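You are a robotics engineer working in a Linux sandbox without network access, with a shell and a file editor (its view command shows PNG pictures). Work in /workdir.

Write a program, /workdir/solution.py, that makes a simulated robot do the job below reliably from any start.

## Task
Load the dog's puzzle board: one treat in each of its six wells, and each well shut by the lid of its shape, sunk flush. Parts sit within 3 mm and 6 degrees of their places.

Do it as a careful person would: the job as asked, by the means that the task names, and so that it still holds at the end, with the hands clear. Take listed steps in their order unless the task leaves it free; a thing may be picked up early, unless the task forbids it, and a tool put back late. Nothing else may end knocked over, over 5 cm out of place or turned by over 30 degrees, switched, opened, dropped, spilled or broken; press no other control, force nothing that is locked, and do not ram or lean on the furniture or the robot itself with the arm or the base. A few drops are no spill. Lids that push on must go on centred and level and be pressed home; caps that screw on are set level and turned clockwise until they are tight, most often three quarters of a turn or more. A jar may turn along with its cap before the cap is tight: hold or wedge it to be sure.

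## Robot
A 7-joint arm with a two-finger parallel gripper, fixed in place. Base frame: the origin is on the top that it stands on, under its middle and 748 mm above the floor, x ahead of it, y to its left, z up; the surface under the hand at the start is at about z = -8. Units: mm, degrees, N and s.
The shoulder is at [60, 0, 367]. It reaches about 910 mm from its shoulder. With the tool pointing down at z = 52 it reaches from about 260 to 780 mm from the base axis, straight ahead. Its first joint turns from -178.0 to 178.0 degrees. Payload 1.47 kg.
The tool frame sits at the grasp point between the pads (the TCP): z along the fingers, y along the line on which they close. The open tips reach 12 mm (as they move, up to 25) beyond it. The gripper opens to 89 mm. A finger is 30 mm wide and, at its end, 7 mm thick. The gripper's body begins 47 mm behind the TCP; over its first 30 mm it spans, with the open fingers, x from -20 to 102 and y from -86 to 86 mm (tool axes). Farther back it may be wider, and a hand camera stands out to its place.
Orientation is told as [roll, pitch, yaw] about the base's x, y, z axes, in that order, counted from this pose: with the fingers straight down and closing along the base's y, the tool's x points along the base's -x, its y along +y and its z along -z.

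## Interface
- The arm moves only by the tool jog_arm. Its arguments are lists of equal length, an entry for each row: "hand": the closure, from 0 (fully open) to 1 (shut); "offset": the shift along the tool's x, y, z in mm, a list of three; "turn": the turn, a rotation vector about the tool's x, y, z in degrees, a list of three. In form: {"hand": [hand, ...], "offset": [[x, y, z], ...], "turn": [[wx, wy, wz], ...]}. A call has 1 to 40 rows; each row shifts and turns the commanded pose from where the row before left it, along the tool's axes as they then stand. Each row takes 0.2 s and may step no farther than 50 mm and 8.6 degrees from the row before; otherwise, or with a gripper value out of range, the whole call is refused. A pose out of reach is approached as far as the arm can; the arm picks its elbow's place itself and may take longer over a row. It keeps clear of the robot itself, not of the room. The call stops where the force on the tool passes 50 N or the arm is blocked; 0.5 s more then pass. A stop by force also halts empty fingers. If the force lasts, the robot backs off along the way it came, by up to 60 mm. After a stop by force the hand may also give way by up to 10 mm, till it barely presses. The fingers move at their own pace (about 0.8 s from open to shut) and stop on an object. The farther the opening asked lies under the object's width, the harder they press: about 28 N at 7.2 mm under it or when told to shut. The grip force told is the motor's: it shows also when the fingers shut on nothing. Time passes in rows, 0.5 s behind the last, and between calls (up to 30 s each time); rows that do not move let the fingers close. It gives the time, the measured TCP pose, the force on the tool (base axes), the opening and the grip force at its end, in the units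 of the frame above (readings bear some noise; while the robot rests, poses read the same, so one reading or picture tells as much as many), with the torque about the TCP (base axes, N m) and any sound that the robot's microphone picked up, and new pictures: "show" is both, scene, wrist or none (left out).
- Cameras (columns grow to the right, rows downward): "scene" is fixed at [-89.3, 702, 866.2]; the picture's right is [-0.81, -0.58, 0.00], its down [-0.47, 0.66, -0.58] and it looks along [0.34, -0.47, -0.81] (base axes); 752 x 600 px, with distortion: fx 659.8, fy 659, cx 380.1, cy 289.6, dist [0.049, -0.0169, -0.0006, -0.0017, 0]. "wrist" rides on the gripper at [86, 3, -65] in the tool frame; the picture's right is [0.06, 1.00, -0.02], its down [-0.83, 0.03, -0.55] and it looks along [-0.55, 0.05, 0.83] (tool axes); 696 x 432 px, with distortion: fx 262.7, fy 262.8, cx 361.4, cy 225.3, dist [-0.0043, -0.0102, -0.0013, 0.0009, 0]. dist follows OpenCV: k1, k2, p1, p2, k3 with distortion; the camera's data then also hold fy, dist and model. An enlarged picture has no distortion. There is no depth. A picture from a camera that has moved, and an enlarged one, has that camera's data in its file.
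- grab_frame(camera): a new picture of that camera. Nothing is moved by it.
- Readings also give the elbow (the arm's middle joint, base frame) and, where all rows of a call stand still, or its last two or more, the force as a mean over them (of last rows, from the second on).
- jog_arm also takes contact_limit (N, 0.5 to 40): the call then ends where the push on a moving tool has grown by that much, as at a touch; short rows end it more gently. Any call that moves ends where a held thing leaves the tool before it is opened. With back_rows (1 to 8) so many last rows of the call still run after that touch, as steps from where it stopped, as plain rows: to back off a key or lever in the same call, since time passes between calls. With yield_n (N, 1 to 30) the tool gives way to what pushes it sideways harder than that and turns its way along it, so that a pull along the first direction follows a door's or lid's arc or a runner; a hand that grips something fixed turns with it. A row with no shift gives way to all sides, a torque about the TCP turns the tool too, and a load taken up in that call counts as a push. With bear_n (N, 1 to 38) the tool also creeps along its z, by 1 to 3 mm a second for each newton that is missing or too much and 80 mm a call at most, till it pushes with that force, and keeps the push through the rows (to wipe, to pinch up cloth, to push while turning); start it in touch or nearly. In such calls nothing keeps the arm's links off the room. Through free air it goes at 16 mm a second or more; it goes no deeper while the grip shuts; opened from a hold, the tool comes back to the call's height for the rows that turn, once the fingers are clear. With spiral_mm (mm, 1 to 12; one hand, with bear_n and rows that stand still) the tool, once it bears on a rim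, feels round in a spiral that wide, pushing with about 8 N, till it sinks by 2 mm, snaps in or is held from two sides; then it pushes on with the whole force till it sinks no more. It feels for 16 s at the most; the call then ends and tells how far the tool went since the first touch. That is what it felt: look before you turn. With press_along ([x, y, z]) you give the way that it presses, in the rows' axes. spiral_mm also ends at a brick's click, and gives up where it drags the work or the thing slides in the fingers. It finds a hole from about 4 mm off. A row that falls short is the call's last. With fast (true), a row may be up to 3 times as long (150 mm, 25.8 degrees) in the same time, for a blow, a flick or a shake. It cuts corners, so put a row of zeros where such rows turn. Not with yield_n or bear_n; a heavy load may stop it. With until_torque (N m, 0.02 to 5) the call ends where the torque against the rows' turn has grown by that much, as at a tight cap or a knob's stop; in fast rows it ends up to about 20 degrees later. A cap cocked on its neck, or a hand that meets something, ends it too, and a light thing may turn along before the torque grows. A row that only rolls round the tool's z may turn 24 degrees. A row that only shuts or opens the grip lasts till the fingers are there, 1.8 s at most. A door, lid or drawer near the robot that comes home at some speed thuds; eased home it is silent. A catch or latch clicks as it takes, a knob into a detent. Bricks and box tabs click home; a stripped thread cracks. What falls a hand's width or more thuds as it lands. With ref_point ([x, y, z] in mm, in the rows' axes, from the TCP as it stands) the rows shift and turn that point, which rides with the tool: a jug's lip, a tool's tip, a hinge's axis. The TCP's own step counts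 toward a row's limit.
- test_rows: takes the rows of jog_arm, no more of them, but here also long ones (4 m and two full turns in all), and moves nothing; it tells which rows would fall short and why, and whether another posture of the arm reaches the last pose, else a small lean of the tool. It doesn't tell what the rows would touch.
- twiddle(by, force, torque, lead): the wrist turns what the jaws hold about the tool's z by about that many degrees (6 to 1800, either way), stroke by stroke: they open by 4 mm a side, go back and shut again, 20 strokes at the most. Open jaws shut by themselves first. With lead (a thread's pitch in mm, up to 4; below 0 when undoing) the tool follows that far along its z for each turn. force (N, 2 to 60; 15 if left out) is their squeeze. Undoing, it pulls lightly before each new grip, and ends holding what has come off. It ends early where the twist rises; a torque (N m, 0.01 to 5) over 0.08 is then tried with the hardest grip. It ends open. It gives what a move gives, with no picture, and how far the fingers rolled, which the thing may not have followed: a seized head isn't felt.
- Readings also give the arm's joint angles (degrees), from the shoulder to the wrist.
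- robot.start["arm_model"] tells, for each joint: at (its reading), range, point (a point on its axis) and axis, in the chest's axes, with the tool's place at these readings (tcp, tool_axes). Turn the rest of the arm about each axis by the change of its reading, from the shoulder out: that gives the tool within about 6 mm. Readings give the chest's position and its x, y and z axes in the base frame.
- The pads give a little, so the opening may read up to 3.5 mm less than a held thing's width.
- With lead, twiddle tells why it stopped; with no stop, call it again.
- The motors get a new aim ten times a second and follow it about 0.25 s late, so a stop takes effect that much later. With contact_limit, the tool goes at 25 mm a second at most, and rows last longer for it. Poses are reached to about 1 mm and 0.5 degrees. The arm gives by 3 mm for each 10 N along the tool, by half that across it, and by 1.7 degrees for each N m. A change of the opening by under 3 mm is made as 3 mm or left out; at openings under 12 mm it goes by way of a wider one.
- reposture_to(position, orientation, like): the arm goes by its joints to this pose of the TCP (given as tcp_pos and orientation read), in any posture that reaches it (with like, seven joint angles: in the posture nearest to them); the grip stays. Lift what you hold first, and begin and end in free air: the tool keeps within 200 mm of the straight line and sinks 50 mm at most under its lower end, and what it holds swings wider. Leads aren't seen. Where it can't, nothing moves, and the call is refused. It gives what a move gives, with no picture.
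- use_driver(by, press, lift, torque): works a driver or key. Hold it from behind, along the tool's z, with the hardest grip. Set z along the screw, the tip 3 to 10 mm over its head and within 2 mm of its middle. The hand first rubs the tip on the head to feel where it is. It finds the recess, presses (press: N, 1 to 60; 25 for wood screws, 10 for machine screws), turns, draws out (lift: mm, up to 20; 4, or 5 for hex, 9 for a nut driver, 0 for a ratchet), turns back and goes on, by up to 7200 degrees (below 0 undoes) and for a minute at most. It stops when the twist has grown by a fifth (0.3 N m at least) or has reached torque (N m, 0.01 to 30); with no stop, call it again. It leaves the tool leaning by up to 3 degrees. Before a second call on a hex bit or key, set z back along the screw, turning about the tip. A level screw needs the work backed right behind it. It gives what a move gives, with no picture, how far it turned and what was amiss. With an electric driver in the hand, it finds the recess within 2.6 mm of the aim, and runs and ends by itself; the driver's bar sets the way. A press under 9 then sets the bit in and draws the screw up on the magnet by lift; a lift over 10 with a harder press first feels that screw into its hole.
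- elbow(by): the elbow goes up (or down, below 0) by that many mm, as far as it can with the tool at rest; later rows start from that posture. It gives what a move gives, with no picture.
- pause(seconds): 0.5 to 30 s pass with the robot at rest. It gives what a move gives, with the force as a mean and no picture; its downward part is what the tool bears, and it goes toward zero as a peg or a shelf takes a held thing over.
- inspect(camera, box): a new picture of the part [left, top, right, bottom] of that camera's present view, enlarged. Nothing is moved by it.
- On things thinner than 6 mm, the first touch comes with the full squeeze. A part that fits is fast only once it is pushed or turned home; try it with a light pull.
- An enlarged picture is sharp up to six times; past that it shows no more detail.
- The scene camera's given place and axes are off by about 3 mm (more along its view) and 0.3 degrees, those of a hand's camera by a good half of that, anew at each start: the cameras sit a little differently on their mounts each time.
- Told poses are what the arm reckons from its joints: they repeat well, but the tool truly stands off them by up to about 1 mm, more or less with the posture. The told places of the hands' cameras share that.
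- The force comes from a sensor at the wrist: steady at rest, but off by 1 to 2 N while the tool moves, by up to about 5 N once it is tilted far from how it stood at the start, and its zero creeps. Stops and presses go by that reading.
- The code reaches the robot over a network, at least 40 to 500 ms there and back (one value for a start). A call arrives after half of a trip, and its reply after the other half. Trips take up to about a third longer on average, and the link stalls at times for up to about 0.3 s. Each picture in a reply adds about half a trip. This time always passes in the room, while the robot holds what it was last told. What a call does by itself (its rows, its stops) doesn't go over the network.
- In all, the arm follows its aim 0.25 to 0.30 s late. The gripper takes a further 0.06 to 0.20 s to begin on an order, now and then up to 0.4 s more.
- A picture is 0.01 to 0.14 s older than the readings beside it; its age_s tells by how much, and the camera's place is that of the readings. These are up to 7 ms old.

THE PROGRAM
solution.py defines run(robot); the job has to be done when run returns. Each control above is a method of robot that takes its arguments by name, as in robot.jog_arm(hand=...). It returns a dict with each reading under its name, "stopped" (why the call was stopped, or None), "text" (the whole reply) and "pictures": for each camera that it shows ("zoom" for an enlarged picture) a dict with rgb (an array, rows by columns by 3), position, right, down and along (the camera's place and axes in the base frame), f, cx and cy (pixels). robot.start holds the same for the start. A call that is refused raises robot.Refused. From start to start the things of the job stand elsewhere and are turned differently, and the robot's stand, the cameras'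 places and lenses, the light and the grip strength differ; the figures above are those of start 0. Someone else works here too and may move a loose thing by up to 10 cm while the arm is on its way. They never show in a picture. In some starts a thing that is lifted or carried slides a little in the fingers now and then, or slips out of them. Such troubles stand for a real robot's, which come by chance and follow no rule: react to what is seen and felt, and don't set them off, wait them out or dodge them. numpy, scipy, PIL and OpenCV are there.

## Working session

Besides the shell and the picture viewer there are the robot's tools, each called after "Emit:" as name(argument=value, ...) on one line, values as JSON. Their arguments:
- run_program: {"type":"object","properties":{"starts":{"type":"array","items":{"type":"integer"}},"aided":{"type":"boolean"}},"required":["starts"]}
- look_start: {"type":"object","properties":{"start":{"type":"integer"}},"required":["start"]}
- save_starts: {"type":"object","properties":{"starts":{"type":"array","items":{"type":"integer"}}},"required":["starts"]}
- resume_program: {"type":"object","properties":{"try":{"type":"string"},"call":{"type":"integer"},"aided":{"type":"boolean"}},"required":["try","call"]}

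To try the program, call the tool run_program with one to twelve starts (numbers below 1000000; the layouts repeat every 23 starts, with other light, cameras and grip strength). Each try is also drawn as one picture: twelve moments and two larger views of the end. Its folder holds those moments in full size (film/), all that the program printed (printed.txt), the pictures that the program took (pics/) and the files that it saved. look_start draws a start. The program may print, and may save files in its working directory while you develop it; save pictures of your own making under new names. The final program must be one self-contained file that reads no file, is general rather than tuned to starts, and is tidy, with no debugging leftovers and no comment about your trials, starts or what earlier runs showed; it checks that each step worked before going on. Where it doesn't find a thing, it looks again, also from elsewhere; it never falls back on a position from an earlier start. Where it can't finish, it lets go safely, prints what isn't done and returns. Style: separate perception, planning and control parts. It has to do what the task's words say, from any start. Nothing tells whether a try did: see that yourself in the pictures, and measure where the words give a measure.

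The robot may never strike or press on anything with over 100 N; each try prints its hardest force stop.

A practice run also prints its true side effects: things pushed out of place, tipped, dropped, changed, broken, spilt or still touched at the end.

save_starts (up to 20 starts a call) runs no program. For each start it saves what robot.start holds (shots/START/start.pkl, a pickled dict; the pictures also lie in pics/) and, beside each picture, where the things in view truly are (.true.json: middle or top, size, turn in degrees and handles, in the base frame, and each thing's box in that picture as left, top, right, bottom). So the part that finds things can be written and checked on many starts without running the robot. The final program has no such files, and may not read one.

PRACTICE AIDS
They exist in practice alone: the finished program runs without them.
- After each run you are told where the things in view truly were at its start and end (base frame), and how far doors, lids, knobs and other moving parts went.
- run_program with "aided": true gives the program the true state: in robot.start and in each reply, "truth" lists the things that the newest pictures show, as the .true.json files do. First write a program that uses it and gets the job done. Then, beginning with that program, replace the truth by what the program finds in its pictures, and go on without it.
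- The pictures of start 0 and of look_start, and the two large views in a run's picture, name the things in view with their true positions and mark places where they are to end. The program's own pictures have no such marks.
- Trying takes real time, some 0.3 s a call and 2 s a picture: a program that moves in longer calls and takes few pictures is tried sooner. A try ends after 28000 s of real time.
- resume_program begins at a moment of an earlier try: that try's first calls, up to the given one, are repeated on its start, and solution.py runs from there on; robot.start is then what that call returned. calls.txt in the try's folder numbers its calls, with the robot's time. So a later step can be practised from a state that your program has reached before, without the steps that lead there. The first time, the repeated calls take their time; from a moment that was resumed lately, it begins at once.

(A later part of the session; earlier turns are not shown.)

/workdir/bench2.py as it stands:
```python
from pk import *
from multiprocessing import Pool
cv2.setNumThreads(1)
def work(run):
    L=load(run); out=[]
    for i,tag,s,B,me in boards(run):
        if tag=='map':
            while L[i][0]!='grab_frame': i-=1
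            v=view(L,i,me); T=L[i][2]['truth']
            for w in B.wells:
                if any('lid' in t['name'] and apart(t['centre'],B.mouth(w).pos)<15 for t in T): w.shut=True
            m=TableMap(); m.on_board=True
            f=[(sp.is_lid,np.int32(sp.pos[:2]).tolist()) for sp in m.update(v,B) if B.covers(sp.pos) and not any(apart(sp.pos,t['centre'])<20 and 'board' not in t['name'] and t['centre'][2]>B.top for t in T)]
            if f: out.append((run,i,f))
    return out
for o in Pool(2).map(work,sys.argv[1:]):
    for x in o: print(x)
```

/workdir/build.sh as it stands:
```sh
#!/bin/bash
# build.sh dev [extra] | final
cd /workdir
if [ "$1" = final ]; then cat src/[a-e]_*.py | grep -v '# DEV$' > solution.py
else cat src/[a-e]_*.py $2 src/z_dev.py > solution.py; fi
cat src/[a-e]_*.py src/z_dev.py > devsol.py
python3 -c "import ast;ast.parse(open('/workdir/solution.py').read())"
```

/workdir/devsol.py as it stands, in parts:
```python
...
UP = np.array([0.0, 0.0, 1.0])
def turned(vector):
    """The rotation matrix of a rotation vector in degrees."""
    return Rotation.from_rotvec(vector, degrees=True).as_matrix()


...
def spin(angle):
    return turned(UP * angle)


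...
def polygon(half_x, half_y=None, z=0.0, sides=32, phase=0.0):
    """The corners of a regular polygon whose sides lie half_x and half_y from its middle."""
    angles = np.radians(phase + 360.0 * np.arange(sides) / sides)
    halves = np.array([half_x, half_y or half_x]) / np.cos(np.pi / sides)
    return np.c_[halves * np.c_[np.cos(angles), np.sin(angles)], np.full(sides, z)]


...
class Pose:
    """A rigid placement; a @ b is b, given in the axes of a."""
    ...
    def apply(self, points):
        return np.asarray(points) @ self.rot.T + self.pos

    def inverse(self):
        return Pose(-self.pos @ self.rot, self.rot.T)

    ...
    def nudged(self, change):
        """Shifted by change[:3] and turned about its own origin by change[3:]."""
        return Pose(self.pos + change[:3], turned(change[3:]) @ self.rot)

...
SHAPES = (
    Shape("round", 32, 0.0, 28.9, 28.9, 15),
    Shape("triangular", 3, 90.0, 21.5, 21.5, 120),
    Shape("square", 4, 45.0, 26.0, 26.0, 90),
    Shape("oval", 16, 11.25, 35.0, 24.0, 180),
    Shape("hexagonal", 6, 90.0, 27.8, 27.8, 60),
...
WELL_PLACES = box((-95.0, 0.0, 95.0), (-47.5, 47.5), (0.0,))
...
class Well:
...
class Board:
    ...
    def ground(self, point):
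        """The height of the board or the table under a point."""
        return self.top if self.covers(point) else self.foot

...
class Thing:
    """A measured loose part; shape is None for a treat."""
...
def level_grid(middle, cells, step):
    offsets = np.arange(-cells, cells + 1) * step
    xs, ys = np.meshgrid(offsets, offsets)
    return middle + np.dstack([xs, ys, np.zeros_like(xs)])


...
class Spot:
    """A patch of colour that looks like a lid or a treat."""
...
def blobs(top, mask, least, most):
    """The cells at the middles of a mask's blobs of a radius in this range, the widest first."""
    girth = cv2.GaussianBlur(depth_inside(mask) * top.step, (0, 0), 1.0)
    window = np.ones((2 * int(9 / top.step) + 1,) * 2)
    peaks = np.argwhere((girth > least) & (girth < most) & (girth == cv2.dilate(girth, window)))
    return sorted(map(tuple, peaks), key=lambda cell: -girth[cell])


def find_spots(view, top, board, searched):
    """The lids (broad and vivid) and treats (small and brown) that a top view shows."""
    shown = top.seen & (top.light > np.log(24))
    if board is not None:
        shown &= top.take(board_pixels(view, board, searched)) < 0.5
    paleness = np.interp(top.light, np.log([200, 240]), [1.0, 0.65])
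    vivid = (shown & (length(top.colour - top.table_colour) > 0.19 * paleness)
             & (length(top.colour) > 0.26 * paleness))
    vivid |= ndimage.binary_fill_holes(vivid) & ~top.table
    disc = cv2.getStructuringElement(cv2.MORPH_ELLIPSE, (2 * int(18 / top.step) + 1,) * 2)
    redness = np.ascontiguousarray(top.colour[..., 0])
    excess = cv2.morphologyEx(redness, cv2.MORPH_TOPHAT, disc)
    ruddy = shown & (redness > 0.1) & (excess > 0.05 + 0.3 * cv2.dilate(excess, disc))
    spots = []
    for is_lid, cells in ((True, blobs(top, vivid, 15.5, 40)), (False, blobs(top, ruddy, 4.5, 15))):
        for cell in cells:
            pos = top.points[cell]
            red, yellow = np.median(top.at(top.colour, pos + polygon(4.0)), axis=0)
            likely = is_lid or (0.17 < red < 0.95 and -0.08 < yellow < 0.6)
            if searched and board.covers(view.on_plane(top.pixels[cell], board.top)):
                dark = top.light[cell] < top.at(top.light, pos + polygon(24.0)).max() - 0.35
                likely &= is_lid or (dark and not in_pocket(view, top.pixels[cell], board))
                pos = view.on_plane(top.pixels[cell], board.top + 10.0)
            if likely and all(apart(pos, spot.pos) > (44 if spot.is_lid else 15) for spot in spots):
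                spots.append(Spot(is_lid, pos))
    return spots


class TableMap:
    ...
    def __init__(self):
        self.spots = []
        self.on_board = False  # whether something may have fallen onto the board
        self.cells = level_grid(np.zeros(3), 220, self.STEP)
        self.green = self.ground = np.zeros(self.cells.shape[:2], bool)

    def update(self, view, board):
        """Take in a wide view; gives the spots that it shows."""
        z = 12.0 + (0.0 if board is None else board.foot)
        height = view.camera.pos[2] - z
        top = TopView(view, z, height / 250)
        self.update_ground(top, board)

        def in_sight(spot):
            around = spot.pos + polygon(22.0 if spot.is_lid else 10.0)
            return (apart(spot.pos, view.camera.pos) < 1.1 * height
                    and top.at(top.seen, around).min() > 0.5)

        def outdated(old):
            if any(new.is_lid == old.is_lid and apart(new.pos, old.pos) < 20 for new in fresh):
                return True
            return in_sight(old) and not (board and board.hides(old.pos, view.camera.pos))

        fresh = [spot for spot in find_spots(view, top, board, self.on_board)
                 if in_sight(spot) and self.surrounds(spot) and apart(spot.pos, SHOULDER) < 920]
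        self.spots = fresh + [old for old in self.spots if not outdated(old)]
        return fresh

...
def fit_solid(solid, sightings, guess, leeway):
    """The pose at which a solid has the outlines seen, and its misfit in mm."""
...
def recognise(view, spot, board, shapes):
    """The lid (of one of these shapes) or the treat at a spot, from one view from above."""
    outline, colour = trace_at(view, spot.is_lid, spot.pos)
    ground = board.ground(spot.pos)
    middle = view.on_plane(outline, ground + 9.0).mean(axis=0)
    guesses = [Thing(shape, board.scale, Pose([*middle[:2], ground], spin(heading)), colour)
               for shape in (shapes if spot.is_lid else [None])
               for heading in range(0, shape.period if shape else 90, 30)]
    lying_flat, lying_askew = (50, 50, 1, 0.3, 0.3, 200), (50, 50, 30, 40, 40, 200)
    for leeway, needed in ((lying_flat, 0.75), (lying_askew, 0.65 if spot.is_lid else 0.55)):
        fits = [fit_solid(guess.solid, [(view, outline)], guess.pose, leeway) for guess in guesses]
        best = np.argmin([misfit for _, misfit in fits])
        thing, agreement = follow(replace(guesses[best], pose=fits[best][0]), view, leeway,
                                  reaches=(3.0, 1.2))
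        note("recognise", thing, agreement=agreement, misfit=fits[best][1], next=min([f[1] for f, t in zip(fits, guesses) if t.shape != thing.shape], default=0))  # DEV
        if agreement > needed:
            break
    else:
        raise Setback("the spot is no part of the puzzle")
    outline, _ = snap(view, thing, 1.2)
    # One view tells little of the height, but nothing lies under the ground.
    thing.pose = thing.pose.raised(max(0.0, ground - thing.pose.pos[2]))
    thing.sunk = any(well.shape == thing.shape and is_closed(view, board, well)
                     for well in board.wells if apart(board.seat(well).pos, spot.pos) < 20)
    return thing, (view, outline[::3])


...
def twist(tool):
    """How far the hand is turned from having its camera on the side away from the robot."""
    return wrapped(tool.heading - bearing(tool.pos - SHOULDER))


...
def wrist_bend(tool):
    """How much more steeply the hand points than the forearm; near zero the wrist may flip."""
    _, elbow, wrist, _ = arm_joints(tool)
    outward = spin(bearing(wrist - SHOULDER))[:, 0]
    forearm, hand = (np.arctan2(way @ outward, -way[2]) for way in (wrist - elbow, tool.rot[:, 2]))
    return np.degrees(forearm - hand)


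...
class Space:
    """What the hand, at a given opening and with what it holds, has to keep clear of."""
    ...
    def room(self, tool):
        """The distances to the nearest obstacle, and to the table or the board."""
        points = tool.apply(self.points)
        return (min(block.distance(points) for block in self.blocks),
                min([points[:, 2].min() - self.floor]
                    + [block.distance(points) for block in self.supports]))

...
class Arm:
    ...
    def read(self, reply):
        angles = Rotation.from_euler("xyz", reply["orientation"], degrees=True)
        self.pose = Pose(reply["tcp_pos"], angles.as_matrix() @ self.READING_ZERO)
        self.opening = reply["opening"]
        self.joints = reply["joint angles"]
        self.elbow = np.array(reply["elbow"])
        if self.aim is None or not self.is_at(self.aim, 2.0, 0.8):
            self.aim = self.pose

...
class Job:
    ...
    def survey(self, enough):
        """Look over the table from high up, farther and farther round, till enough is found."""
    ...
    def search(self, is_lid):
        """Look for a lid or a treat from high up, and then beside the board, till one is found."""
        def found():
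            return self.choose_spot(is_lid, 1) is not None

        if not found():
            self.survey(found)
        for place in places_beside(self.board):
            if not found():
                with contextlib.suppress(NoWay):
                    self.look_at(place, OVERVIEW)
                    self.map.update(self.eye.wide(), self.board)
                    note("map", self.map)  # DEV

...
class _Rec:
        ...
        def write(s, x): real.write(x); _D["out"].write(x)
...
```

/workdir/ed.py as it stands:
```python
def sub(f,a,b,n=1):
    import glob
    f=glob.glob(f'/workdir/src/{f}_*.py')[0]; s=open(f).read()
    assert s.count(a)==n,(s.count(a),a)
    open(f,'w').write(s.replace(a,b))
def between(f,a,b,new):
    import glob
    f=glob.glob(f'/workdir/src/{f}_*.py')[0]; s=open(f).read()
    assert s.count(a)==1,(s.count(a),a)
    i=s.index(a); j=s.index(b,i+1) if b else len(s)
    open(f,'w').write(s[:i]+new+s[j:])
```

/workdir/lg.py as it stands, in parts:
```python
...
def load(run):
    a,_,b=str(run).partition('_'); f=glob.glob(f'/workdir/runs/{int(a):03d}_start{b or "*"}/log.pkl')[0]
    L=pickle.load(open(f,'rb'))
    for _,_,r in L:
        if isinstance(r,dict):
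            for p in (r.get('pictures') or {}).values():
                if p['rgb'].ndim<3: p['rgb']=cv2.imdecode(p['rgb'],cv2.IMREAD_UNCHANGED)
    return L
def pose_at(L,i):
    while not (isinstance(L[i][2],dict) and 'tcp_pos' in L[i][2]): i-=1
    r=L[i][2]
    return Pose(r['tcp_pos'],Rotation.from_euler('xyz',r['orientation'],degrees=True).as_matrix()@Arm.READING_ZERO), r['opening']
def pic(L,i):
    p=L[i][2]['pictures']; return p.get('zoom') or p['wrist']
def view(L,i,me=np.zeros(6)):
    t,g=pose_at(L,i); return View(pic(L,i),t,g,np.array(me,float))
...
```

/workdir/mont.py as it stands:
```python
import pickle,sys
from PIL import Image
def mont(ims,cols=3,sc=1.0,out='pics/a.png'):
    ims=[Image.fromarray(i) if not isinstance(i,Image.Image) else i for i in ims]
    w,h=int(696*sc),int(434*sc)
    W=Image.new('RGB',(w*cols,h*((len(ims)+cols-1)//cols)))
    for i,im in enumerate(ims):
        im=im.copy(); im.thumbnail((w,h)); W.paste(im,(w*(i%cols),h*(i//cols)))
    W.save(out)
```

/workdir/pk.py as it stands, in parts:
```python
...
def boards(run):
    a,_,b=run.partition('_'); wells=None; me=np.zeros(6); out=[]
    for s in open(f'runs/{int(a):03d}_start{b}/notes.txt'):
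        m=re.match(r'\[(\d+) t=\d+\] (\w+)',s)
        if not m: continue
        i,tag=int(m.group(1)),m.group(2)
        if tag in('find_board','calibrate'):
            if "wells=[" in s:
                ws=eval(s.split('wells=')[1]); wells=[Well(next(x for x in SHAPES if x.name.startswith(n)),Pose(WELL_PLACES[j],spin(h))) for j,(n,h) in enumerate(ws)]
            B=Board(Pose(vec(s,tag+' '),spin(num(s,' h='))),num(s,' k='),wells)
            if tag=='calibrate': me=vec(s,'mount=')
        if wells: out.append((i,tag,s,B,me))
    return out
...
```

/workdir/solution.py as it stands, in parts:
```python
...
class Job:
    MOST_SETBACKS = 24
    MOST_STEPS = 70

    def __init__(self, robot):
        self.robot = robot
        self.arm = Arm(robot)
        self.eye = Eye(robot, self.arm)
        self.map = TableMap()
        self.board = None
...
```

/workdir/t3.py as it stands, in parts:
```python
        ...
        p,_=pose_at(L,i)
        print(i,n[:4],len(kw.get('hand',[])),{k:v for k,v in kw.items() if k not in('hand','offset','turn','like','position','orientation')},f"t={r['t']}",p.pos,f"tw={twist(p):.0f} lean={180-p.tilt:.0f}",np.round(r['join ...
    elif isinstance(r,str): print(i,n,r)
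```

View /workdir/pics/a.png

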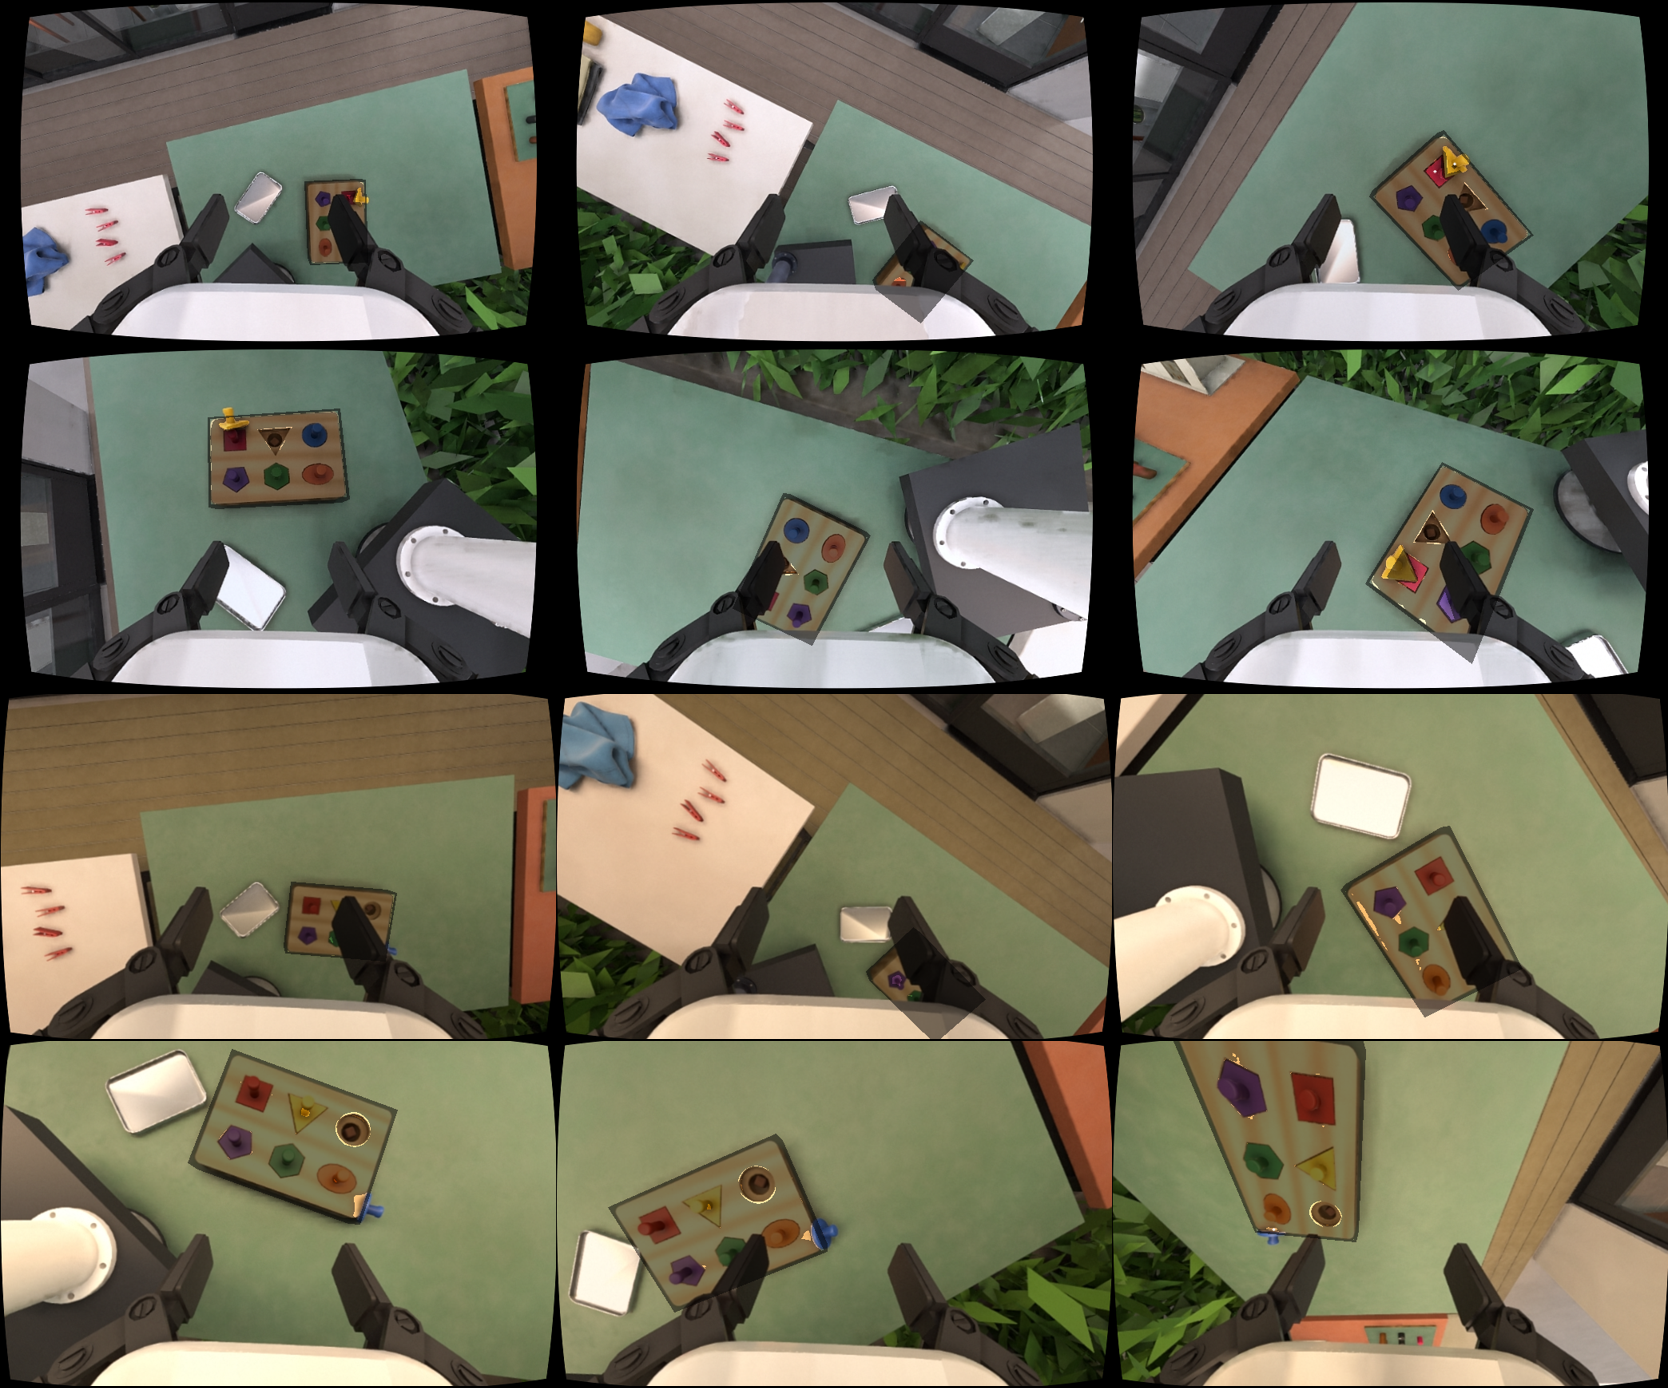

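```bash
cd /workdir && ls runs | awk -F_ '$1>=7 && $1<=15' | wc -l; for f in $(ls -d runs/* | awk -F'[/_]' '$2>=7 && $2<=15'); do grep -H -B2 -i 'fingers are empty\|slipped\|left the' $f/notes.txt $f/printed.txt 2>/dev/null | grep -v printed | cut -c1-180; done | head -30; sed -n '/\[106 t=223/,/\[200 t/p' runs/017_start27/notes.txt | grep -v 'pocket\|spot_board\|map\|sight\|elbow' | cut -c1-150 | tail -22
```

```text
34
runs/014_start26/notes.txt-[252 t=459] lowered err=[-0.6   0.08  6.87] force=10.00 lean=11.93
runs/014_start26/notes.txt-Setback: the lid does not go into its well.
runs/014_start26/notes.txt:[256 t=467] STOPPED why=stopped in row 14: the held thing left the tool; the commanded pose is now the measured one
runs/014_start32/notes.txt-[253 t=435] recognise pentagonal [758.99 197.51  -8.14] h=75.0 tilt=0.0 ERR [-0.65 -0.02 -0.61] -0.0 truetilt 0 agreement=1.00 misfit=0.04 next=0
runs/014_start32/notes.txt-[255 t=442] pin pentagonal [759.49 197.65  -7.  ] h=74.9 tilt=0.3 ERR [-0.08  0.1   0.53] -0.1 truetilt 0 agreement=0.99
runs/014_start32/notes.txt:[260 t=453] STOPPED why=stopped in row 6: the held thing left the tool; the commanded pose is now the measured one
runs/014_start32/notes.txt-Setback: the arm did not get where it was sent.
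runs/014_start32/notes.txt-[261 t=454] hold excess=-9.65
runs/014_start32/notes.txt:Setback: the fingers are empty.
--
[401 t=856] recognise hexagonal [604.38 337.34  -7.42] h=21.8 tilt=0.0 ERR [-1.62 -0.66  0.25] -0.2 truetilt 0 agreement=1.00 misfit=0.07 next=1.80
[403 t=862] pin hexagonal [604.71 337.2   -8.28] h=21.8 tilt=0.5 ERR [-1.18 -0.75 -0.61] -0.2 truetilt 0 agreement=1.00
[409 t=877] held hexagonal [392.13  -7.85  68.46] h=-19.7 tilt=1.0 ERR [-1.96  0.9  -0.87] -0.7 truetilt 0 agreement=1.00 change=[-0.54 -0.3   0.25  0
[413 t=883] line up err=[0.74 0.08 2.06] turn=[ 0.05 -0.14 -0.11]
[414 t=884] line up err=[-0.26 -0.32  0.96] turn=[-0.22  0.28 -0.11]
[415 t=885] line up err=[-0.26  0.88 -0.24] turn=[-0.05 -0.13 -0.11]
[416 t=889] lowered err=[-0.16  0.68  2.23] force=8.00 lean=1.07
[417 t=890] lowered err=[-0.46  0.58 -0.57] force=10.00 lean=1.07
[419 t=894] flush proud=0.37
[421 t=896] closed well=hexagonal agreement=1.00
[424 t=901] recognise oval [769.65 317.67  -7.85] h=62.2 tilt=0.0 ERR [-1.34 -0.33 -0.18] -0.8 truetilt 0 agreement=1.00 misfit=0.07 next=0
[426 t=905] pin oval [769.77 317.53  -8.44] h=62.3 tilt=1.2 ERR [-1.52 -0.3  -0.77] -0.7 truetilt 0 agreement=1.00
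[438 t=935] recognise oval [519.44 384.34  -8.58] h=78.3 tilt=0.0 ERR [-1.55  0.34 -0.91] -0.7 truetilt 0 agreement=1.00 misfit=0.08 next=0
[440 t=940] pin oval [519.4  384.36  -8.23] h=78.4 tilt=0.3 ERR [-1.58  0.43 -0.56] -0.6 truetilt 0 agreement=0.99
[446 t=956] held oval [ 413.72 -116.63   67.98] h=100.0 tilt=1.1 ERR [-1.32  0.08 -0.35] -1.0 truetilt 0 agreement=1.00 change=[-0.38 -0.4   0.19  0.5
[450 t=962] line up err=[-0.35 -0.01  2.55] turn=[0.19 0.11 0.08]
[451 t=966] lowered err=[ 0.25 -0.11  0.51] force=8.00 lean=0.73
[453 t=970] flush proud=0.40
[455 t=971] closed well=oval agreement=0.93
[458 t=974] find_board [475.37  -2.16  27.5 ] h=100.74 k=0.9323 agreement=1.00 wells=
Done: each of the six wells holds a treat and is shut by its lid.
cpu 90s
```

```bash
cd /workdir && cat > e7.py <<'E'
from ed import *
sub('b','''def find_spots(view, top, board, searched):
''','''def find_spots(view, top, board, searched, on_edge):
''')
sub('b','''    for is_lid, cells in ((True, blobs(top, vivid, 15.5, 40)), (False, blobs(top, ruddy, 4.5, 15))):
''','''    for is_lid, cells in ((True, blobs(top, vivid, 8.5 if on_edge else 15.5, 40)),
                          (False, blobs(top, ruddy, 4.5, 15))):
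''')
sub('b','''        self.cells = level_grid(np.zeros(3), 220''','''        self.on_edge = False   # whether a lid may lean somewhere, and look slim from above
        self.cells = level_grid(np.zeros(3), 220''')
sub('b','find_spots(view, top, board, self.on_board)','find_spots(view, top, board, self.on_board, self.on_edge)')
between('b','    guesses = [Thing(shape, board.scale, Pose([*middle','        fits = [fit_solid(guess','''    flat = Pose([*middle[:2], ground])
    leaning = [flat.nudged(np.r_[UP * 20.0, axis]) for axis in polygon(45.0, sides=6)]
    askew = ([flat, *leaning], 0.65) if spot.is_lid else ([flat], 0.55)
    for rests, needed, leeway in (([flat], 0.75, (50, 50, 1, 0.3, 0.3, 200)),
                                  (*askew, (50, 50, 30, 40, 40, 200))):
        guesses = [Thing(shape, board.scale, rest @ Pose(rot=spin(heading)), colour)
                   for shape in (shapes if spot.is_lid else [None]) for rest in rests
                   for heading in range(0, shape.period if shape else 90, 30)]
''')
sub('b','max(0.0, ground - thing.pose.pos[2])','max(0.0, board.ground(thing.pose.pos) - thing.pose.pos[2])')
sub('e','''        if not found():
            self.survey(found)
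''','''        if not found():
            self.map.on_edge = is_lid and self.map.on_board
            self.survey(found)
''')
E
python3 e7.py && ./build.sh dev && sed 's/m.on_board=True/m.on_board=m.on_edge=True/; s/if B.covers(sp.pos) and not any(apart(sp.pos,t\[.centre.\])<20 .*$/if sp.is_lid and not any(apart(sp.pos,t["centre"])<35 and ("lid" in t["name"] or ("dog treat" in t["name"] and not B.covers(t["centre"]))) for t in T)]/' bench2.py > bench3.py && time python3 bench3.py 15_258 15_29 15_30 15_34 15_26 15_23 15_49 15_55 17_27 17_24 | cut -c1-150 | head -50
cat > mkresume.py <<'E'
"""mkresume.py RUN CALL -> resume_extra.py, which starts the job from the state of that moment."""
from pk import *
run,call=sys.argv[1],int(sys.argv[2])
bs=[b for b in boards(run) if b[0]<=call]; B,me=bs[-1][3:]
k=[b for b in bs if b[1]=='calibrate'][-1][3].scale
shut=[any(b[1]=='closed' and w.shape.name in b[2] for b in bs) for w in B.wells]
open('resume_extra.py','w').write(f'''

_init = Job.__init__
def _resume_init(self, robot):
    _init(self, robot)
    self.board = Board(Pose({B.pose.pos.tolist()}, spin({B.pose.heading})), {k}, [Well(SHAPES[j], Pose(WELL_PLACES[i], spin(h)), s, s) for i, (j, h, s) in enumerate({[(SHAPES.index(w.shape),round(w.place.heading),s) for w,s in zip(B.wells,shut)]})])
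    self.eye.mount_error = np.array({me.tolist()}); self.calibrated = self.review_due = self.map.on_board = True
Job.__init__ = _resume_init
''')
E
grep -m1 -A2 'no lid is' runs/017_start25/notes.txt runs/017_start52/notes.txt | cut -c1-100
```

```text
('15_34', 98, [(True, [310, -121])])
('17_27', 37, [(True, [445, -41])])
('17_27', 40, [(True, [445, -42])])
('17_27', 86, [(True, [731, 173]), (True, [564, 246]), (True, [604, 327]), (True, [407, 334]), (True, [655, 208])])
('17_27', 89, [(True, [225, -248]), (True, [233, -167])])
('17_27', 106, [(True, [196, -221]), (True, [378, -108])])
('17_27', 110, [(True, [731, 172]), (True, [565, 244]), (True, [606, 326]), (True, [655, 208]), (True, [222, -246])])
('17_27', 114, [(True, [378, -107])])
('17_27', 120, [(True, [730, 174]), (True, [564, 247]), (True, [603, 329]), (True, [407, 335]), (True, [654, 209])])
('17_27', 124, [(True, [225, -245])])
('17_27', 145, [(True, [225, -245])])
('17_27', 165, [(True, [376, -107])])
('17_27', 180, [(True, [389, -323])])
('17_27', 320, [(True, [439, 67])])
('17_24', 67, [(True, [382, -101])])
('17_24', 70, [(True, [382, -100])])
('17_24', 83, [(True, [357, -83])])
('17_24', 86, [(True, [357, -82])])
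runs/017_start25/notes.txt:Setback: no lid is to be seen.
runs/017_start25/notes.txt-[367 t=686] spot_board [409.37  24.03  34.  ] h=48.00 k=1.0162 score=1.82
runs/017_start25/notes.txt-[368 t=686] find_board [409.74  25.95  34.  ] h=47.46 k=1.0146 agreement=
--
runs/017_start52/notes.txt:Setback: no lid is to be seen.
runs/017_start52/notes.txt-[441 t=741] spot_board [432.38 -83.71  38.8 ] h=116.00 k=1.0487 score=1.8
runs/017_start52/notes.txt-[442 t=741] find_board [432.51 -85.21  38.8 ] h=115.51 k=1.0469 agreement
real	0m35.085s
user	0m50.446s
sys	0m1.269s
```

```bash
cd /workdir && python3 mkresume.py 17_25 366 && ./build.sh dev resume_extra.py
```

```text
(no output)
```

Emit:
resume_program(try="017_start25", call=367, aided=true)

```text
start 25: the program ran to its end; ended at 739 s after 30 calls; force stops 0; side effects: none; picture: runs/018_start25/film.png
truly, at the start (base frame, mm): dog puzzle board middle [409.0, 26.0, 14.0], turned 47.0 degrees; dog treat middle [317.0, 358.0, 8.0], turned 163.0 degrees; round lid middle [801.0, -199.0, 12.0], turned 157.0 degrees; dog treat middle [227.0, 344.0, 8.0], turned 154.0 degrees; triangular lid middle [737.0, 195.0, 12.0], turned -169.0 degrees; dog treat middle [182.0, 314.0, 8.0], turned -108.0 degrees; square lid middle [703.0, -33.0, 12.0], turned -129.0 degrees; dog treat middle [337.0, 300.0, 8.0], turned 134.0 degrees; oval lid middle [514.0, -173.0, 12.0], turned 143.0 degrees; dog treat middle [235.0, 289.0, 8.0], turned -121.0 degrees; hexagonal lid middle [582.0, -123.0, 12.0], turned -155.0 degrees; dog treat middle [198.0, 274.0, 8.0], turned 96.0 degrees; pentagonal lid middle [692.0, -147.0, 12.0], turned 125.0 degrees; treat tray middle [252.0, 309.0, 1.0], turned -170.0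 degrees
truly, at the end (base frame, mm): dog puzzle board middle [409.0, 26.0, 14.0], turned 47.0 degrees; round lid middle [380.0, -78.0, 43.0], turned 37.0 degrees; triangular lid middle [438.0, 1.0, 43.0], turned 47.0 degrees; square lid middle [510.0, 65.0, 43.0], turned -132.0 degrees; oval lid middle [307.0, -12.0, 43.0], turned -132.0 degrees; hexagonal lid middle [374.0, 59.0, 43.0], turned -133.0 degrees; pentagonal lid middle [440.0, 127.0, 43.0], turned -169.0 degrees; treat tray middle [252.0, 309.0, 1.0], turned -170.0 degrees
Done: each of the six wells holds a treat and is shut by its lid.
cpu 5s
```

```bash
cd /workdir && grep 'recog\|pin\|held\|hold' runs/018_start25/notes.txt | cut -c1-200; python3 mkresume.py 17_52 440 && ./build.sh dev resume_extra.py
```

```text
[10 t=698] recognise triangular [528.69  50.49  31.  ] h=47.8 tilt=0.2 ERR [-7.67  6.85 -8.92] -7.2 truetilt 42 agreement=0.62 misfit=0.97 next=0
[10 t=698] recognise triangular [528.83  50.06  46.44] h=47.8 tilt=41.4 ERR [-0.14 -0.28 -1.35] -7.2 truetilt 42 agreement=0.92 misfit=0.14 next=0
[12 t=704] pin triangular [529.06  50.    46.89] h=47.8 tilt=41.3 ERR [ 0.07 -0.35 -0.91] -7.2 truetilt 42 agreement=0.99
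[18 t=719] held triangular [409.59 -18.81  89.67] h=-73.1 tilt=1.2 ERR [-0.59 -0.06 -0.48] -0.1 truetilt 1 agreement=1.00 change=[-0.48  0.23 -0.44 -0.75  0.27  1.04]
Done: each of the six wells holds a treat and is shut by its lid.
```

Emit:
resume_program(try="017_start52", call=441, aided=true)

```text
start 52: the program ran to its end; ended at 822 s after 48 calls; force stops 0; side effects: none; picture: runs/019_start52/film.png
truly, at the start (base frame, mm): dog puzzle board middle [433.0, -85.0, 19.0], turned 116.0 degrees; dog treat middle [366.0, 196.0, 11.0], turned 17.0 degrees; round lid middle [344.0, -376.0, 16.0], turned 27.0 degrees; dog treat middle [325.0, 220.0, 11.0], turned -77.0 degrees; triangular lid middle [617.0, -382.0, 16.0], turned 72.0 degrees; dog treat middle [273.0, 244.0, 11.0], turned 132.0 degrees; square lid middle [672.0, -58.0, 16.0], turned -14.0 degrees; dog treat middle [334.0, 162.0, 11.0], turned -77.0 degrees; oval lid middle [481.0, -495.0, 16.0], turned 10.0 degrees; dog treat middle [293.0, 154.0, 11.0], turned 90.0 degrees; hexagonal lid middle [490.0, -326.0, 16.0], turned 145.0 degrees; dog treat middle [242.0, 167.0, 11.0], turned -115.0 degrees; pentagonal lid middle [775.0, -329.0, 16.0], turned -122.0 degrees; treat tray middle [309.0, 187.0, 4.0], turned 161.0 degrees
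truly, at the end (base frame, mm): dog puzzle board middle [433.0, -85.0, 19.0], turned 116.0 degrees; round lid middle [522.0, -153.0, 48.0], turned -14.0 degrees; triangular lid middle [469.0, -69.0, 48.0], turned 116.0 degrees; square lid middle [435.0, 27.0, 48.0], turned 26.0 degrees; oval lid middle [431.0, -197.0, 48.0], turned -61.0 degrees; hexagonal lid middle [388.0, -107.0, 48.0], turned 176.0 degrees; pentagonal lid middle [348.0, -17.0, 48.0], turned -100.0 degrees; treat tray middle [309.0, 187.0, 4.0], turned 161.0 degrees
Setback: the held thing is hard to make out.
Done: each of the six wells holds a treat and is shut by its lid.
cpu 7s
```

```bash
cd /workdir && grep 'recog\|pin\|held\|hold\|early\|Setb' runs/019_start52/notes.txt | cut -c1-220; python3 - <<'E'
from pk import *
L=load('19_52')
idx=[int(re.match(r'\[(\d+)',s).group(1)) for s in open('runs/019_start52/notes.txt') if re.search(r'\] (pin|held|recog)',s)]
mont([pic(L,i)['rgb'] for i in sorted(set(idx))],3,.6)
E
```

```text
[8 t=749] recognise round [ 432.65 -280.53   -1.23] h=-3.8 tilt=0.0 ERR [ -5.36   5.48 -16.61] -3.8 truetilt 66 agreement=0.32 misfit=2.22 next=0
[8 t=749] recognise round [ 430.41 -271.88   25.51] h=6.8 tilt=64.9 ERR [-0.73 -0.29 -0.03] 6.8 truetilt 66 agreement=1.00 misfit=0.09 next=0
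[10 t=754] pin round [ 430.75 -271.77   24.67] h=6.6 tilt=65.0 ERR [-0.33 -0.16 -0.88] 6.6 truetilt 66 agreement=1.00
[16 t=769] held round [ 485.74 -129.13   98.68] h=-153.1 tilt=1.6 ERR [ 20.3  -11.89  10.29] -6.1 truetilt 55 agreement=0.22 change=[-6.48  0.15 -4.41 -0.41  2.06 -1.22]
Setback: the held thing is hard to make out.
[27 t=787] recognise round [620.59  50.17  -1.43] h=3.3 tilt=0.0 ERR [-0.4   0.16  0.18] -5.7 truetilt 0 agreement=1.00 misfit=0.03 next=0
[29 t=792] pin round [620.63  49.8   -1.44] h=3.6 tilt=0.1 ERR [-0.34 -0.2   0.18] -5.4 truetilt 0 agreement=1.00
[35 t=804] held round [ 484.27 -141.06   77.65] h=-19.5 tilt=0.8 ERR [-0.58 -0.25 -0.73] -5.5 truetilt 1 agreement=1.00 change=[-0.37  0.09  0.31 -0.06 -0.36 -0.06]
Done: each of the six wells holds a treat and is shut by its lid.
```

View /workdir/pics/a.png

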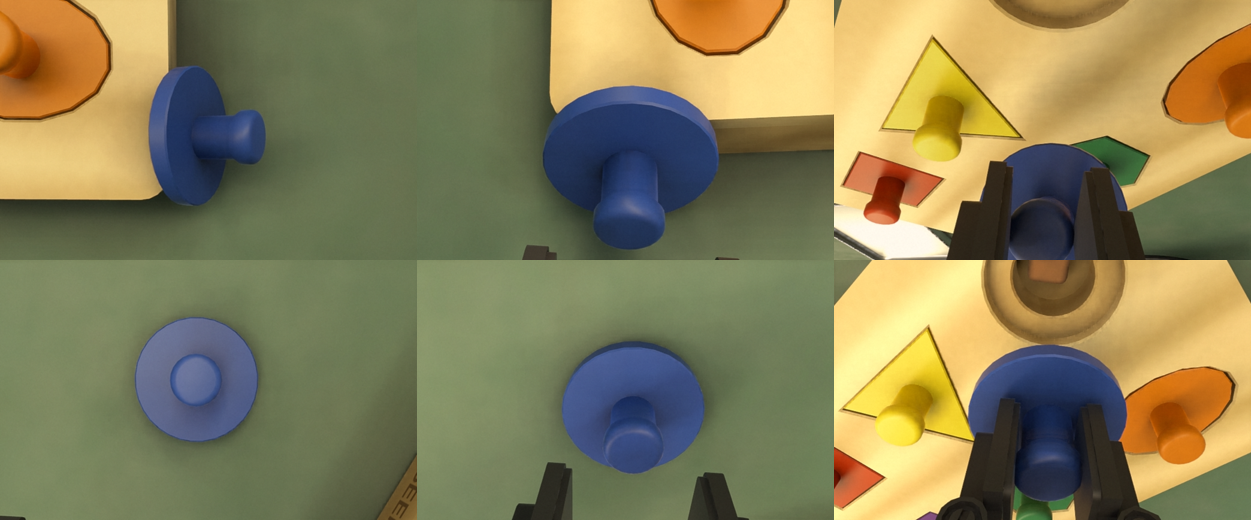

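```bash
cd /workdir && cat > v6.py <<'E'
from pk import *
L=load('19_52'); B=boards('17_52')[-1][3]
for w in B.wells: w.shut=w.shape.name!='round'
for i in range(9,17):
    n,kw,r=L[i]
    if 'joint angles' in r:
        p,_=pose_at(L,i); print(i,n,len(kw.get('hand',[])),p.pos.round(1),'tw',round(twist(p)),'lean',round(180-p.tilt),r['opening'],r['ft_force'],r['joint angles'],r['stopped'])
    else: print(i,[(t['name'][:4],t['centre'],t['yaw'],t['tilt']) for t in r['truth'] if t['name'][:4] in('roun','oval')])
v=view(L,8,boards('17_52')[-1][4]); th,_=recognise(v,Spot(True,np.array([432.,-280,11])),B,[SHAPES[0]])
held=replace(th,pose=pose_at(L,13)[0].inverse()@th.pose)
S=Space(B,[],[],22,[held.pose.apply(x) for x in held.solid])
p,_=pose_at(L,14); kw=L[15][1]; print(S.room(p))
for o,t in zip(kw['offset'],kw['turn']):
    p=p@Pose(o,turned(t)); print(p.pos.round(),'tw',round(twist(p)),'lean',round(180-p.tilt),np.round(S.room(p),1),round(wrist_bend(p)))
E
python3 v6.py
```

```text
9 jog_arm 14 [ 462.  -332.6   79.7] tw 144 lean 45 36.5 [0.2, 1.1, -0.8] [-49.7, 73.1, 10.4, 46.4, 2.9, 104.3, -151.6] None
10 [('roun', [438.0, -286.0, 33.0], 30.0, 66), ('oval', [431.0, -197.0, 48.0], -65.0, 0)]
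11 jog_arm 1 [ 456.8 -321.8   67. ] tw 143 lean 45 36.5 [0.3, 1.2, -0.8] [-49.7, 70.3, 10.3, 53.8, 2.8, 99.6, -151.2] None
12 jog_arm 27 [ 445.2 -300.8   43.1] tw 141 lean 46 36.5 [-0.1, 0.7, -0.6] [-50.1, 67.6, 10.5, 63.7, 3.0, 93.0, -151.4] None
13 jog_arm 1 [ 445.4 -301.1   43.9] tw 141 lean 46 22.4 [0.0, -0.1, 0.5] [-50.1, 67.5, 10.5, 63.6, 3.0, 93.1, -151.4] None
14 jog_arm 2 [ 445.  -301.4   91.2] tw 141 lean 46 22.4 [0.1, 0.7, -1.0] [-50.8, 61.6, 11.2, 66.5, 3.4, 96.2, -150.7] None
15 jog_arm 23 [ 491.9 -133.2  130.1] tw -17 lean 20 22.4 [0.5, 0.0, -0.7] [-7.1, 28.7, -13.3, 112.0, 13.0, 60.4, 6.0] None
16 [('roun', [465.0, -117.0, 106.0], -102.0, 55), ('oval', [431.0, -197.0, 48.0], -61.0, 0)]
[0 t=0] recognise round [ 432.36 -281.17   -1.87] h=6.3 tilt=0.0 agreement=0.30 misfit=2.20 next=0
[0 t=0] recognise round [ 430.41 -271.91   25.78] h=18.6 tilt=64.9 agreement=1.00 misfit=0.09 next=0
(np.float64(53.5579608107127), np.float64(18.31262833267539))
[ 445. -301.   91.] tw 141 lean 46 [53.6 18.3] 110
[ 449. -294.   93.] tw 134 lean 43 [50.6 15.4] 102
[ 452. -286.   95.] tw 127 lean 39 [46.4 13.3] 94
[ 456. -278.   97.] tw 120 lean 36 [38.7 12.2] 86
[ 459. -270.   99.] tw 112 lean 33 [30.2 12.3] 79
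[ 462. -262.  101.] tw 105 lean 30 [22.6 13.1] 71
[ 465. -254.  103.] tw 97 lean 27 [16.8 14.7] 64
[ 468. -246.  104.] tw 90 lean 24 [13.3 16.4] 58
[ 471. -238.  106.] tw 83 lean 21 [12.3 18.4] 52
[ 473. -230.  108.] tw 75 lean 18 [13.2 20.4] 47
[ 476. -222.  110.] tw 67 lean 15 [14.9 22.6] 44
[ 478. -214.  112.] tw 60 lean 12 [16.6 25. ] 42
[ 480. -206.  114.] tw 52 lean 9 [18.2 27.4] 42
[ 482. -198.  116.] tw 45 lean 6 [20.2 30.1] 43
[ 484. -190.  118.] tw 37 lean 4 [22.4 32.8] 45
[ 485. -182.  120.] tw 29 lean 4 [24.4 35.7] 48
[ 487. -174.  121.] tw 22 lean 6 [26.9 38.8] 51
[ 488. -166.  123.] tw 14 lean 8 [30.3 41.9] 55
[ 489. -158.  125.] tw 6 lean 11 [34.5 45.2] 60
[ 490. -150.  127.] tw -2 lean 14 [39.5 48.6] 64
[ 491. -142.  129.] tw -9 lean 17 [41.9 52.2] 68
[ 492. -134.  131.] tw -17 lean 20 [37.1 55.3] 72
[ 492. -134.  131.] tw -17 lean 20 [37.1 55.3] 72
```

```bash
cd /workdir && sed -i 's/\[held.pose.apply(x) for x in held.solid\]/[held.pose.apply(x*(s,s,1)) for x in held.solid for s in (1,.75,.5,.25,0)]/' v6.py && python3 v6.py | tail -21 | head -11; python3 - <<'E'
from lg import *
L=load('19_52'); print(L[15][2]['text'][:600]); print(L[14][2]['t'],L[15][2]['t'])
E
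```

```text
[ 452. -286.   95.] tw 127 lean 39 [45.3 13.3] 94
[ 456. -278.   97.] tw 120 lean 36 [38.3 12.2] 86
[ 459. -270.   99.] tw 112 lean 33 [30.2 12.3] 79
[ 462. -262.  101.] tw 105 lean 30 [22.6 13.1] 71
[ 465. -254.  103.] tw 97 lean 27 [16.8 14.7] 64
[ 468. -246.  104.] tw 90 lean 24 [13.3 16.4] 58
[ 471. -238.  106.] tw 83 lean 21 [12.3 18.4] 52
[ 473. -230.  108.] tw 75 lean 18 [13.2 20.4] 47
[ 476. -222.  110.] tw 67 lean 15 [14.9 22.6] 44
[ 478. -214.  112.] tw 60 lean 12 [16.6 25. ] 42
[ 480. -206.  114.] tw 52 lean 9 [18.2 27.4] 42
t: 768.8
tcp_pos: [491.9, -133.2, 130.1]
orientation: [0.0, -20.2, 145.6]
ft_force: [0.5, 0.0, -0.7]
torque: [-0.02, 0.05, 0.01]
opening: 22.4
finger_force: 18.0
joint angles: [-7.1, 28.7, -13.3, 112.0, 13.0, 60.4, 6.0]
elbow: [243.0, -34.9, 599.1]
joints allow a turn about the tool's z of: [200.0, -230.0]
chest position: [-0.1, -0.1, 367.1]
chest axes: [[1.0, 0.0, 0.0], [0.0, 1.0, 0.0], [0.0, 0.0, 1.0]]
763.5 768.8
```

```bash
cd /workdir && head -3 runs/019_start52/calls.txt | cut -c1-100; grep -n '' runs/019_start52/calls.txt | sed -n '452,458p;13,17p' | cut -c1-100; python3 - <<'E'
from lg import *
L=load('19_52'); kw=L[15][1]
open('solution.py','w').write(f'''
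KW={kw!r}
def run(robot):
    def tell(r):
        print(r.get("tcp_pos"),[(t['name'][:4],t['centre'],t['yaw'],t['tilt']) for t in r['truth'] if t['name'][:4] in('roun','oval')])
    tell(robot.grab_frame(camera="wrist"))
    robot.pause(seconds=3)
    tell(robot.grab_frame(camera="wrist"))
    for a in range(0,12,2):
        tell(robot.jog_arm(show="wrist",**{{k:v[a:a+2] for k,v in KW.items()}}))
''')
E
```

```text
1 5.2 s jog_arm
2 5.3 s grab_frame
3 9.2 s jog_arm
13:13 34.4 s jog_arm
14:14 34.5 s inspect
15:15 38.5 s jog_arm
16:16 38.6 s inspect
17:17 40.4 s jog_arm
452:452 755.1 s jog_arm
453:453 761.2 s jog_arm
454:454 762.4 s jog_arm
455:455 763.5 s jog_arm
456:456 768.8 s jog_arm
457:457 768.8 s inspect
458:458 769.8 s jog_arm
```

Emit:
resume_program(try="019_start52", call=455, aided=true)

```text
start 52: the program ran to its end; ended at 774 s after 9 calls; force stops 0; side effects: puzzle lid round is still touched; picture: runs/020_start52/film.png
truly, at the start (base frame, mm): dog puzzle board middle [433.0, -85.0, 19.0], turned 116.0 degrees; dog treat middle [366.0, 196.0, 11.0], turned 17.0 degrees; round lid middle [344.0, -376.0, 16.0], turned 27.0 degrees; dog treat middle [325.0, 220.0, 11.0], turned -77.0 degrees; triangular lid middle [617.0, -382.0, 16.0], turned 72.0 degrees; dog treat middle [273.0, 244.0, 11.0], turned 132.0 degrees; square lid middle [672.0, -58.0, 16.0], turned -14.0 degrees; dog treat middle [334.0, 162.0, 11.0], turned -77.0 degrees; oval lid middle [481.0, -495.0, 16.0], turned 10.0 degrees; dog treat middle [293.0, 154.0, 11.0], turned 90.0 degrees; hexagonal lid middle [490.0, -326.0, 16.0], turned 145.0 degrees; dog treat middle [242.0, 167.0, 11.0], turned -115.0 degrees; pentagonal lid middle [775.0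, -329.0, 16.0], turned -122.0 degrees; treat tray middle [309.0, 187.0, 4.0], turned 161.0 degrees
truly, at the end (base frame, mm): dog puzzle board middle [433.0, -85.0, 19.0], turned 116.0 degrees; round lid middle [484.0, -208.0, 94.0], turned -39.0 degrees; triangular lid middle [469.0, -69.0, 48.0], turned 116.0 degrees; square lid middle [435.0, 27.0, 48.0], turned 26.0 degrees; oval lid middle [431.0, -197.0, 48.0], turned -65.0 degrees; hexagonal lid middle [388.0, -107.0, 48.0], turned 176.0 degrees; dog treat middle [527.0, -153.0, 15.0], turned 158.0 degrees; pentagonal lid middle [348.0, -17.0, 48.0], turned -100.0 degrees; treat tray middle [309.0, 187.0, 4.0], turned 161.0 degrees
None [('roun', [437.0, -286.0, 81.0], 30.0, 66), ('oval', [431.0, -197.0, 48.0], -65.0, 0)]
None [('roun', [438.0, -286.0, 80.0], 30.0, 65), ('oval', [431.0, -197.0, 48.0], -65.0, 0)]
[449.1, -293.2, 92.7] [('roun', [443.0, -278.0, 81.0], 24.0, 62), ('oval', [431.0, -197.0, 48.0], -65.0, 0)]
[455.6, -277.6, 96.7] [('roun', [454.0, -263.0, 84.0], 12.0, 56), ('oval', [431.0, -197.0, 48.0], -65.0, 0)]
[462.4, -261.8, 100.5] [('roun', [464.0, -249.0, 86.0], -1.0, 50), ('oval', [431.0, -197.0, 48.0], -65.0, 0)]
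[467.6, -246.5, 103.6] [('roun', [471.0, -235.0, 88.0], -13.0, 44), ('oval', [431.0, -197.0, 48.0], -65.0, 0)]
[473.6, -230.4, 107.5] [('roun', [479.0, -222.0, 90.0], -26.0, 37), ('oval', [431.0, -197.0, 48.0], -65.0, 0)]
[478.3, -214.1, 111.7] [('roun', [484.0, -208.0, 94.0], -39.0, 31), ('oval', [431.0, -197.0, 48.0], -65.0, 0)]
```

```bash
cd /workdir && python3 - <<'E'
from lg import *
L=load('19_52'); kw=L[15][1]
open('solution.py','w').write(f'''
KW={kw!r}
def run(robot):
    def tell(r):
        print(r.get("tcp_pos"),[(t['name'][:4],t['centre'],t['yaw'],t['tilt']) for t in r['truth'] if t['name'][:4] in('roun','oval')])
    tell(robot.jog_arm(show="wrist",**KW))
''')
E
ls runs/019_start52/film
```

```text
00_0s.png
01_29s.png
02_67s.png
03_97s.png
04_141s.png
05_181s.png
06_259s.png
07_323s.png
08_456s.png
09_570s.png
10_742s.png
11_822s.png
```

Emit:
resume_program(try="019_start52", call=455, aided=true)

```text
start 52: the program ran to its end; ended at 769 s after 1 calls; force stops 0; side effects: puzzle lid round is still touched; picture: runs/021_start52/film.png
truly, at the start (base frame, mm): dog puzzle board middle [433.0, -85.0, 19.0], turned 116.0 degrees; dog treat middle [366.0, 196.0, 11.0], turned 17.0 degrees; round lid middle [344.0, -376.0, 16.0], turned 27.0 degrees; dog treat middle [325.0, 220.0, 11.0], turned -77.0 degrees; triangular lid middle [617.0, -382.0, 16.0], turned 72.0 degrees; dog treat middle [273.0, 244.0, 11.0], turned 132.0 degrees; square lid middle [672.0, -58.0, 16.0], turned -14.0 degrees; dog treat middle [334.0, 162.0, 11.0], turned -77.0 degrees; oval lid middle [481.0, -495.0, 16.0], turned 10.0 degrees; dog treat middle [293.0, 154.0, 11.0], turned 90.0 degrees; hexagonal lid middle [490.0, -326.0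, 16.0], turned 145.0 degrees; dog treat middle [242.0, 167.0, 11.0], turned -115.0 degrees; pentagonal lid middle [775.0, -329.0, 16.0], turned -122.0 degrees; treat tray middle [309.0, 187.0, 4.0], turned 161.0 degrees
truly, at the end (base frame, mm): dog puzzle board middle [433.0, -85.0, 19.0], turned 116.0 degrees; round lid middle [490.0, -132.0, 111.0], turned -104.0 degrees; triangular lid middle [469.0, -69.0, 48.0], turned 116.0 degrees; square lid middle [435.0, 27.0, 48.0], turned 26.0 degrees; oval lid middle [431.0, -197.0, 48.0], turned -65.0 degrees; hexagonal lid middle [388.0, -107.0, 48.0], turned 176.0 degrees; dog treat middle [527.0, -153.0, 15.0], turned 158.0 degrees; pentagonal lid middle [348.0, -17.0, 48.0], turned -100.0 degrees; treat tray middle [309.0, 187.0, 4.0], turned 161.0 degrees
[492.2, -133.4, 130.1] [('roun', [490.0, -132.0, 111.0], -104.0, 0), ('oval', [431.0, -197.0, 48.0], -65.0, 0)]
```

```bash
cd /workdir && ./build.sh dev drop_extra.py && sed -i 's/MOST_SETBACKS = 24/MOST_SETBACKS = 18/' solution.py
```

```text
(no output)
```

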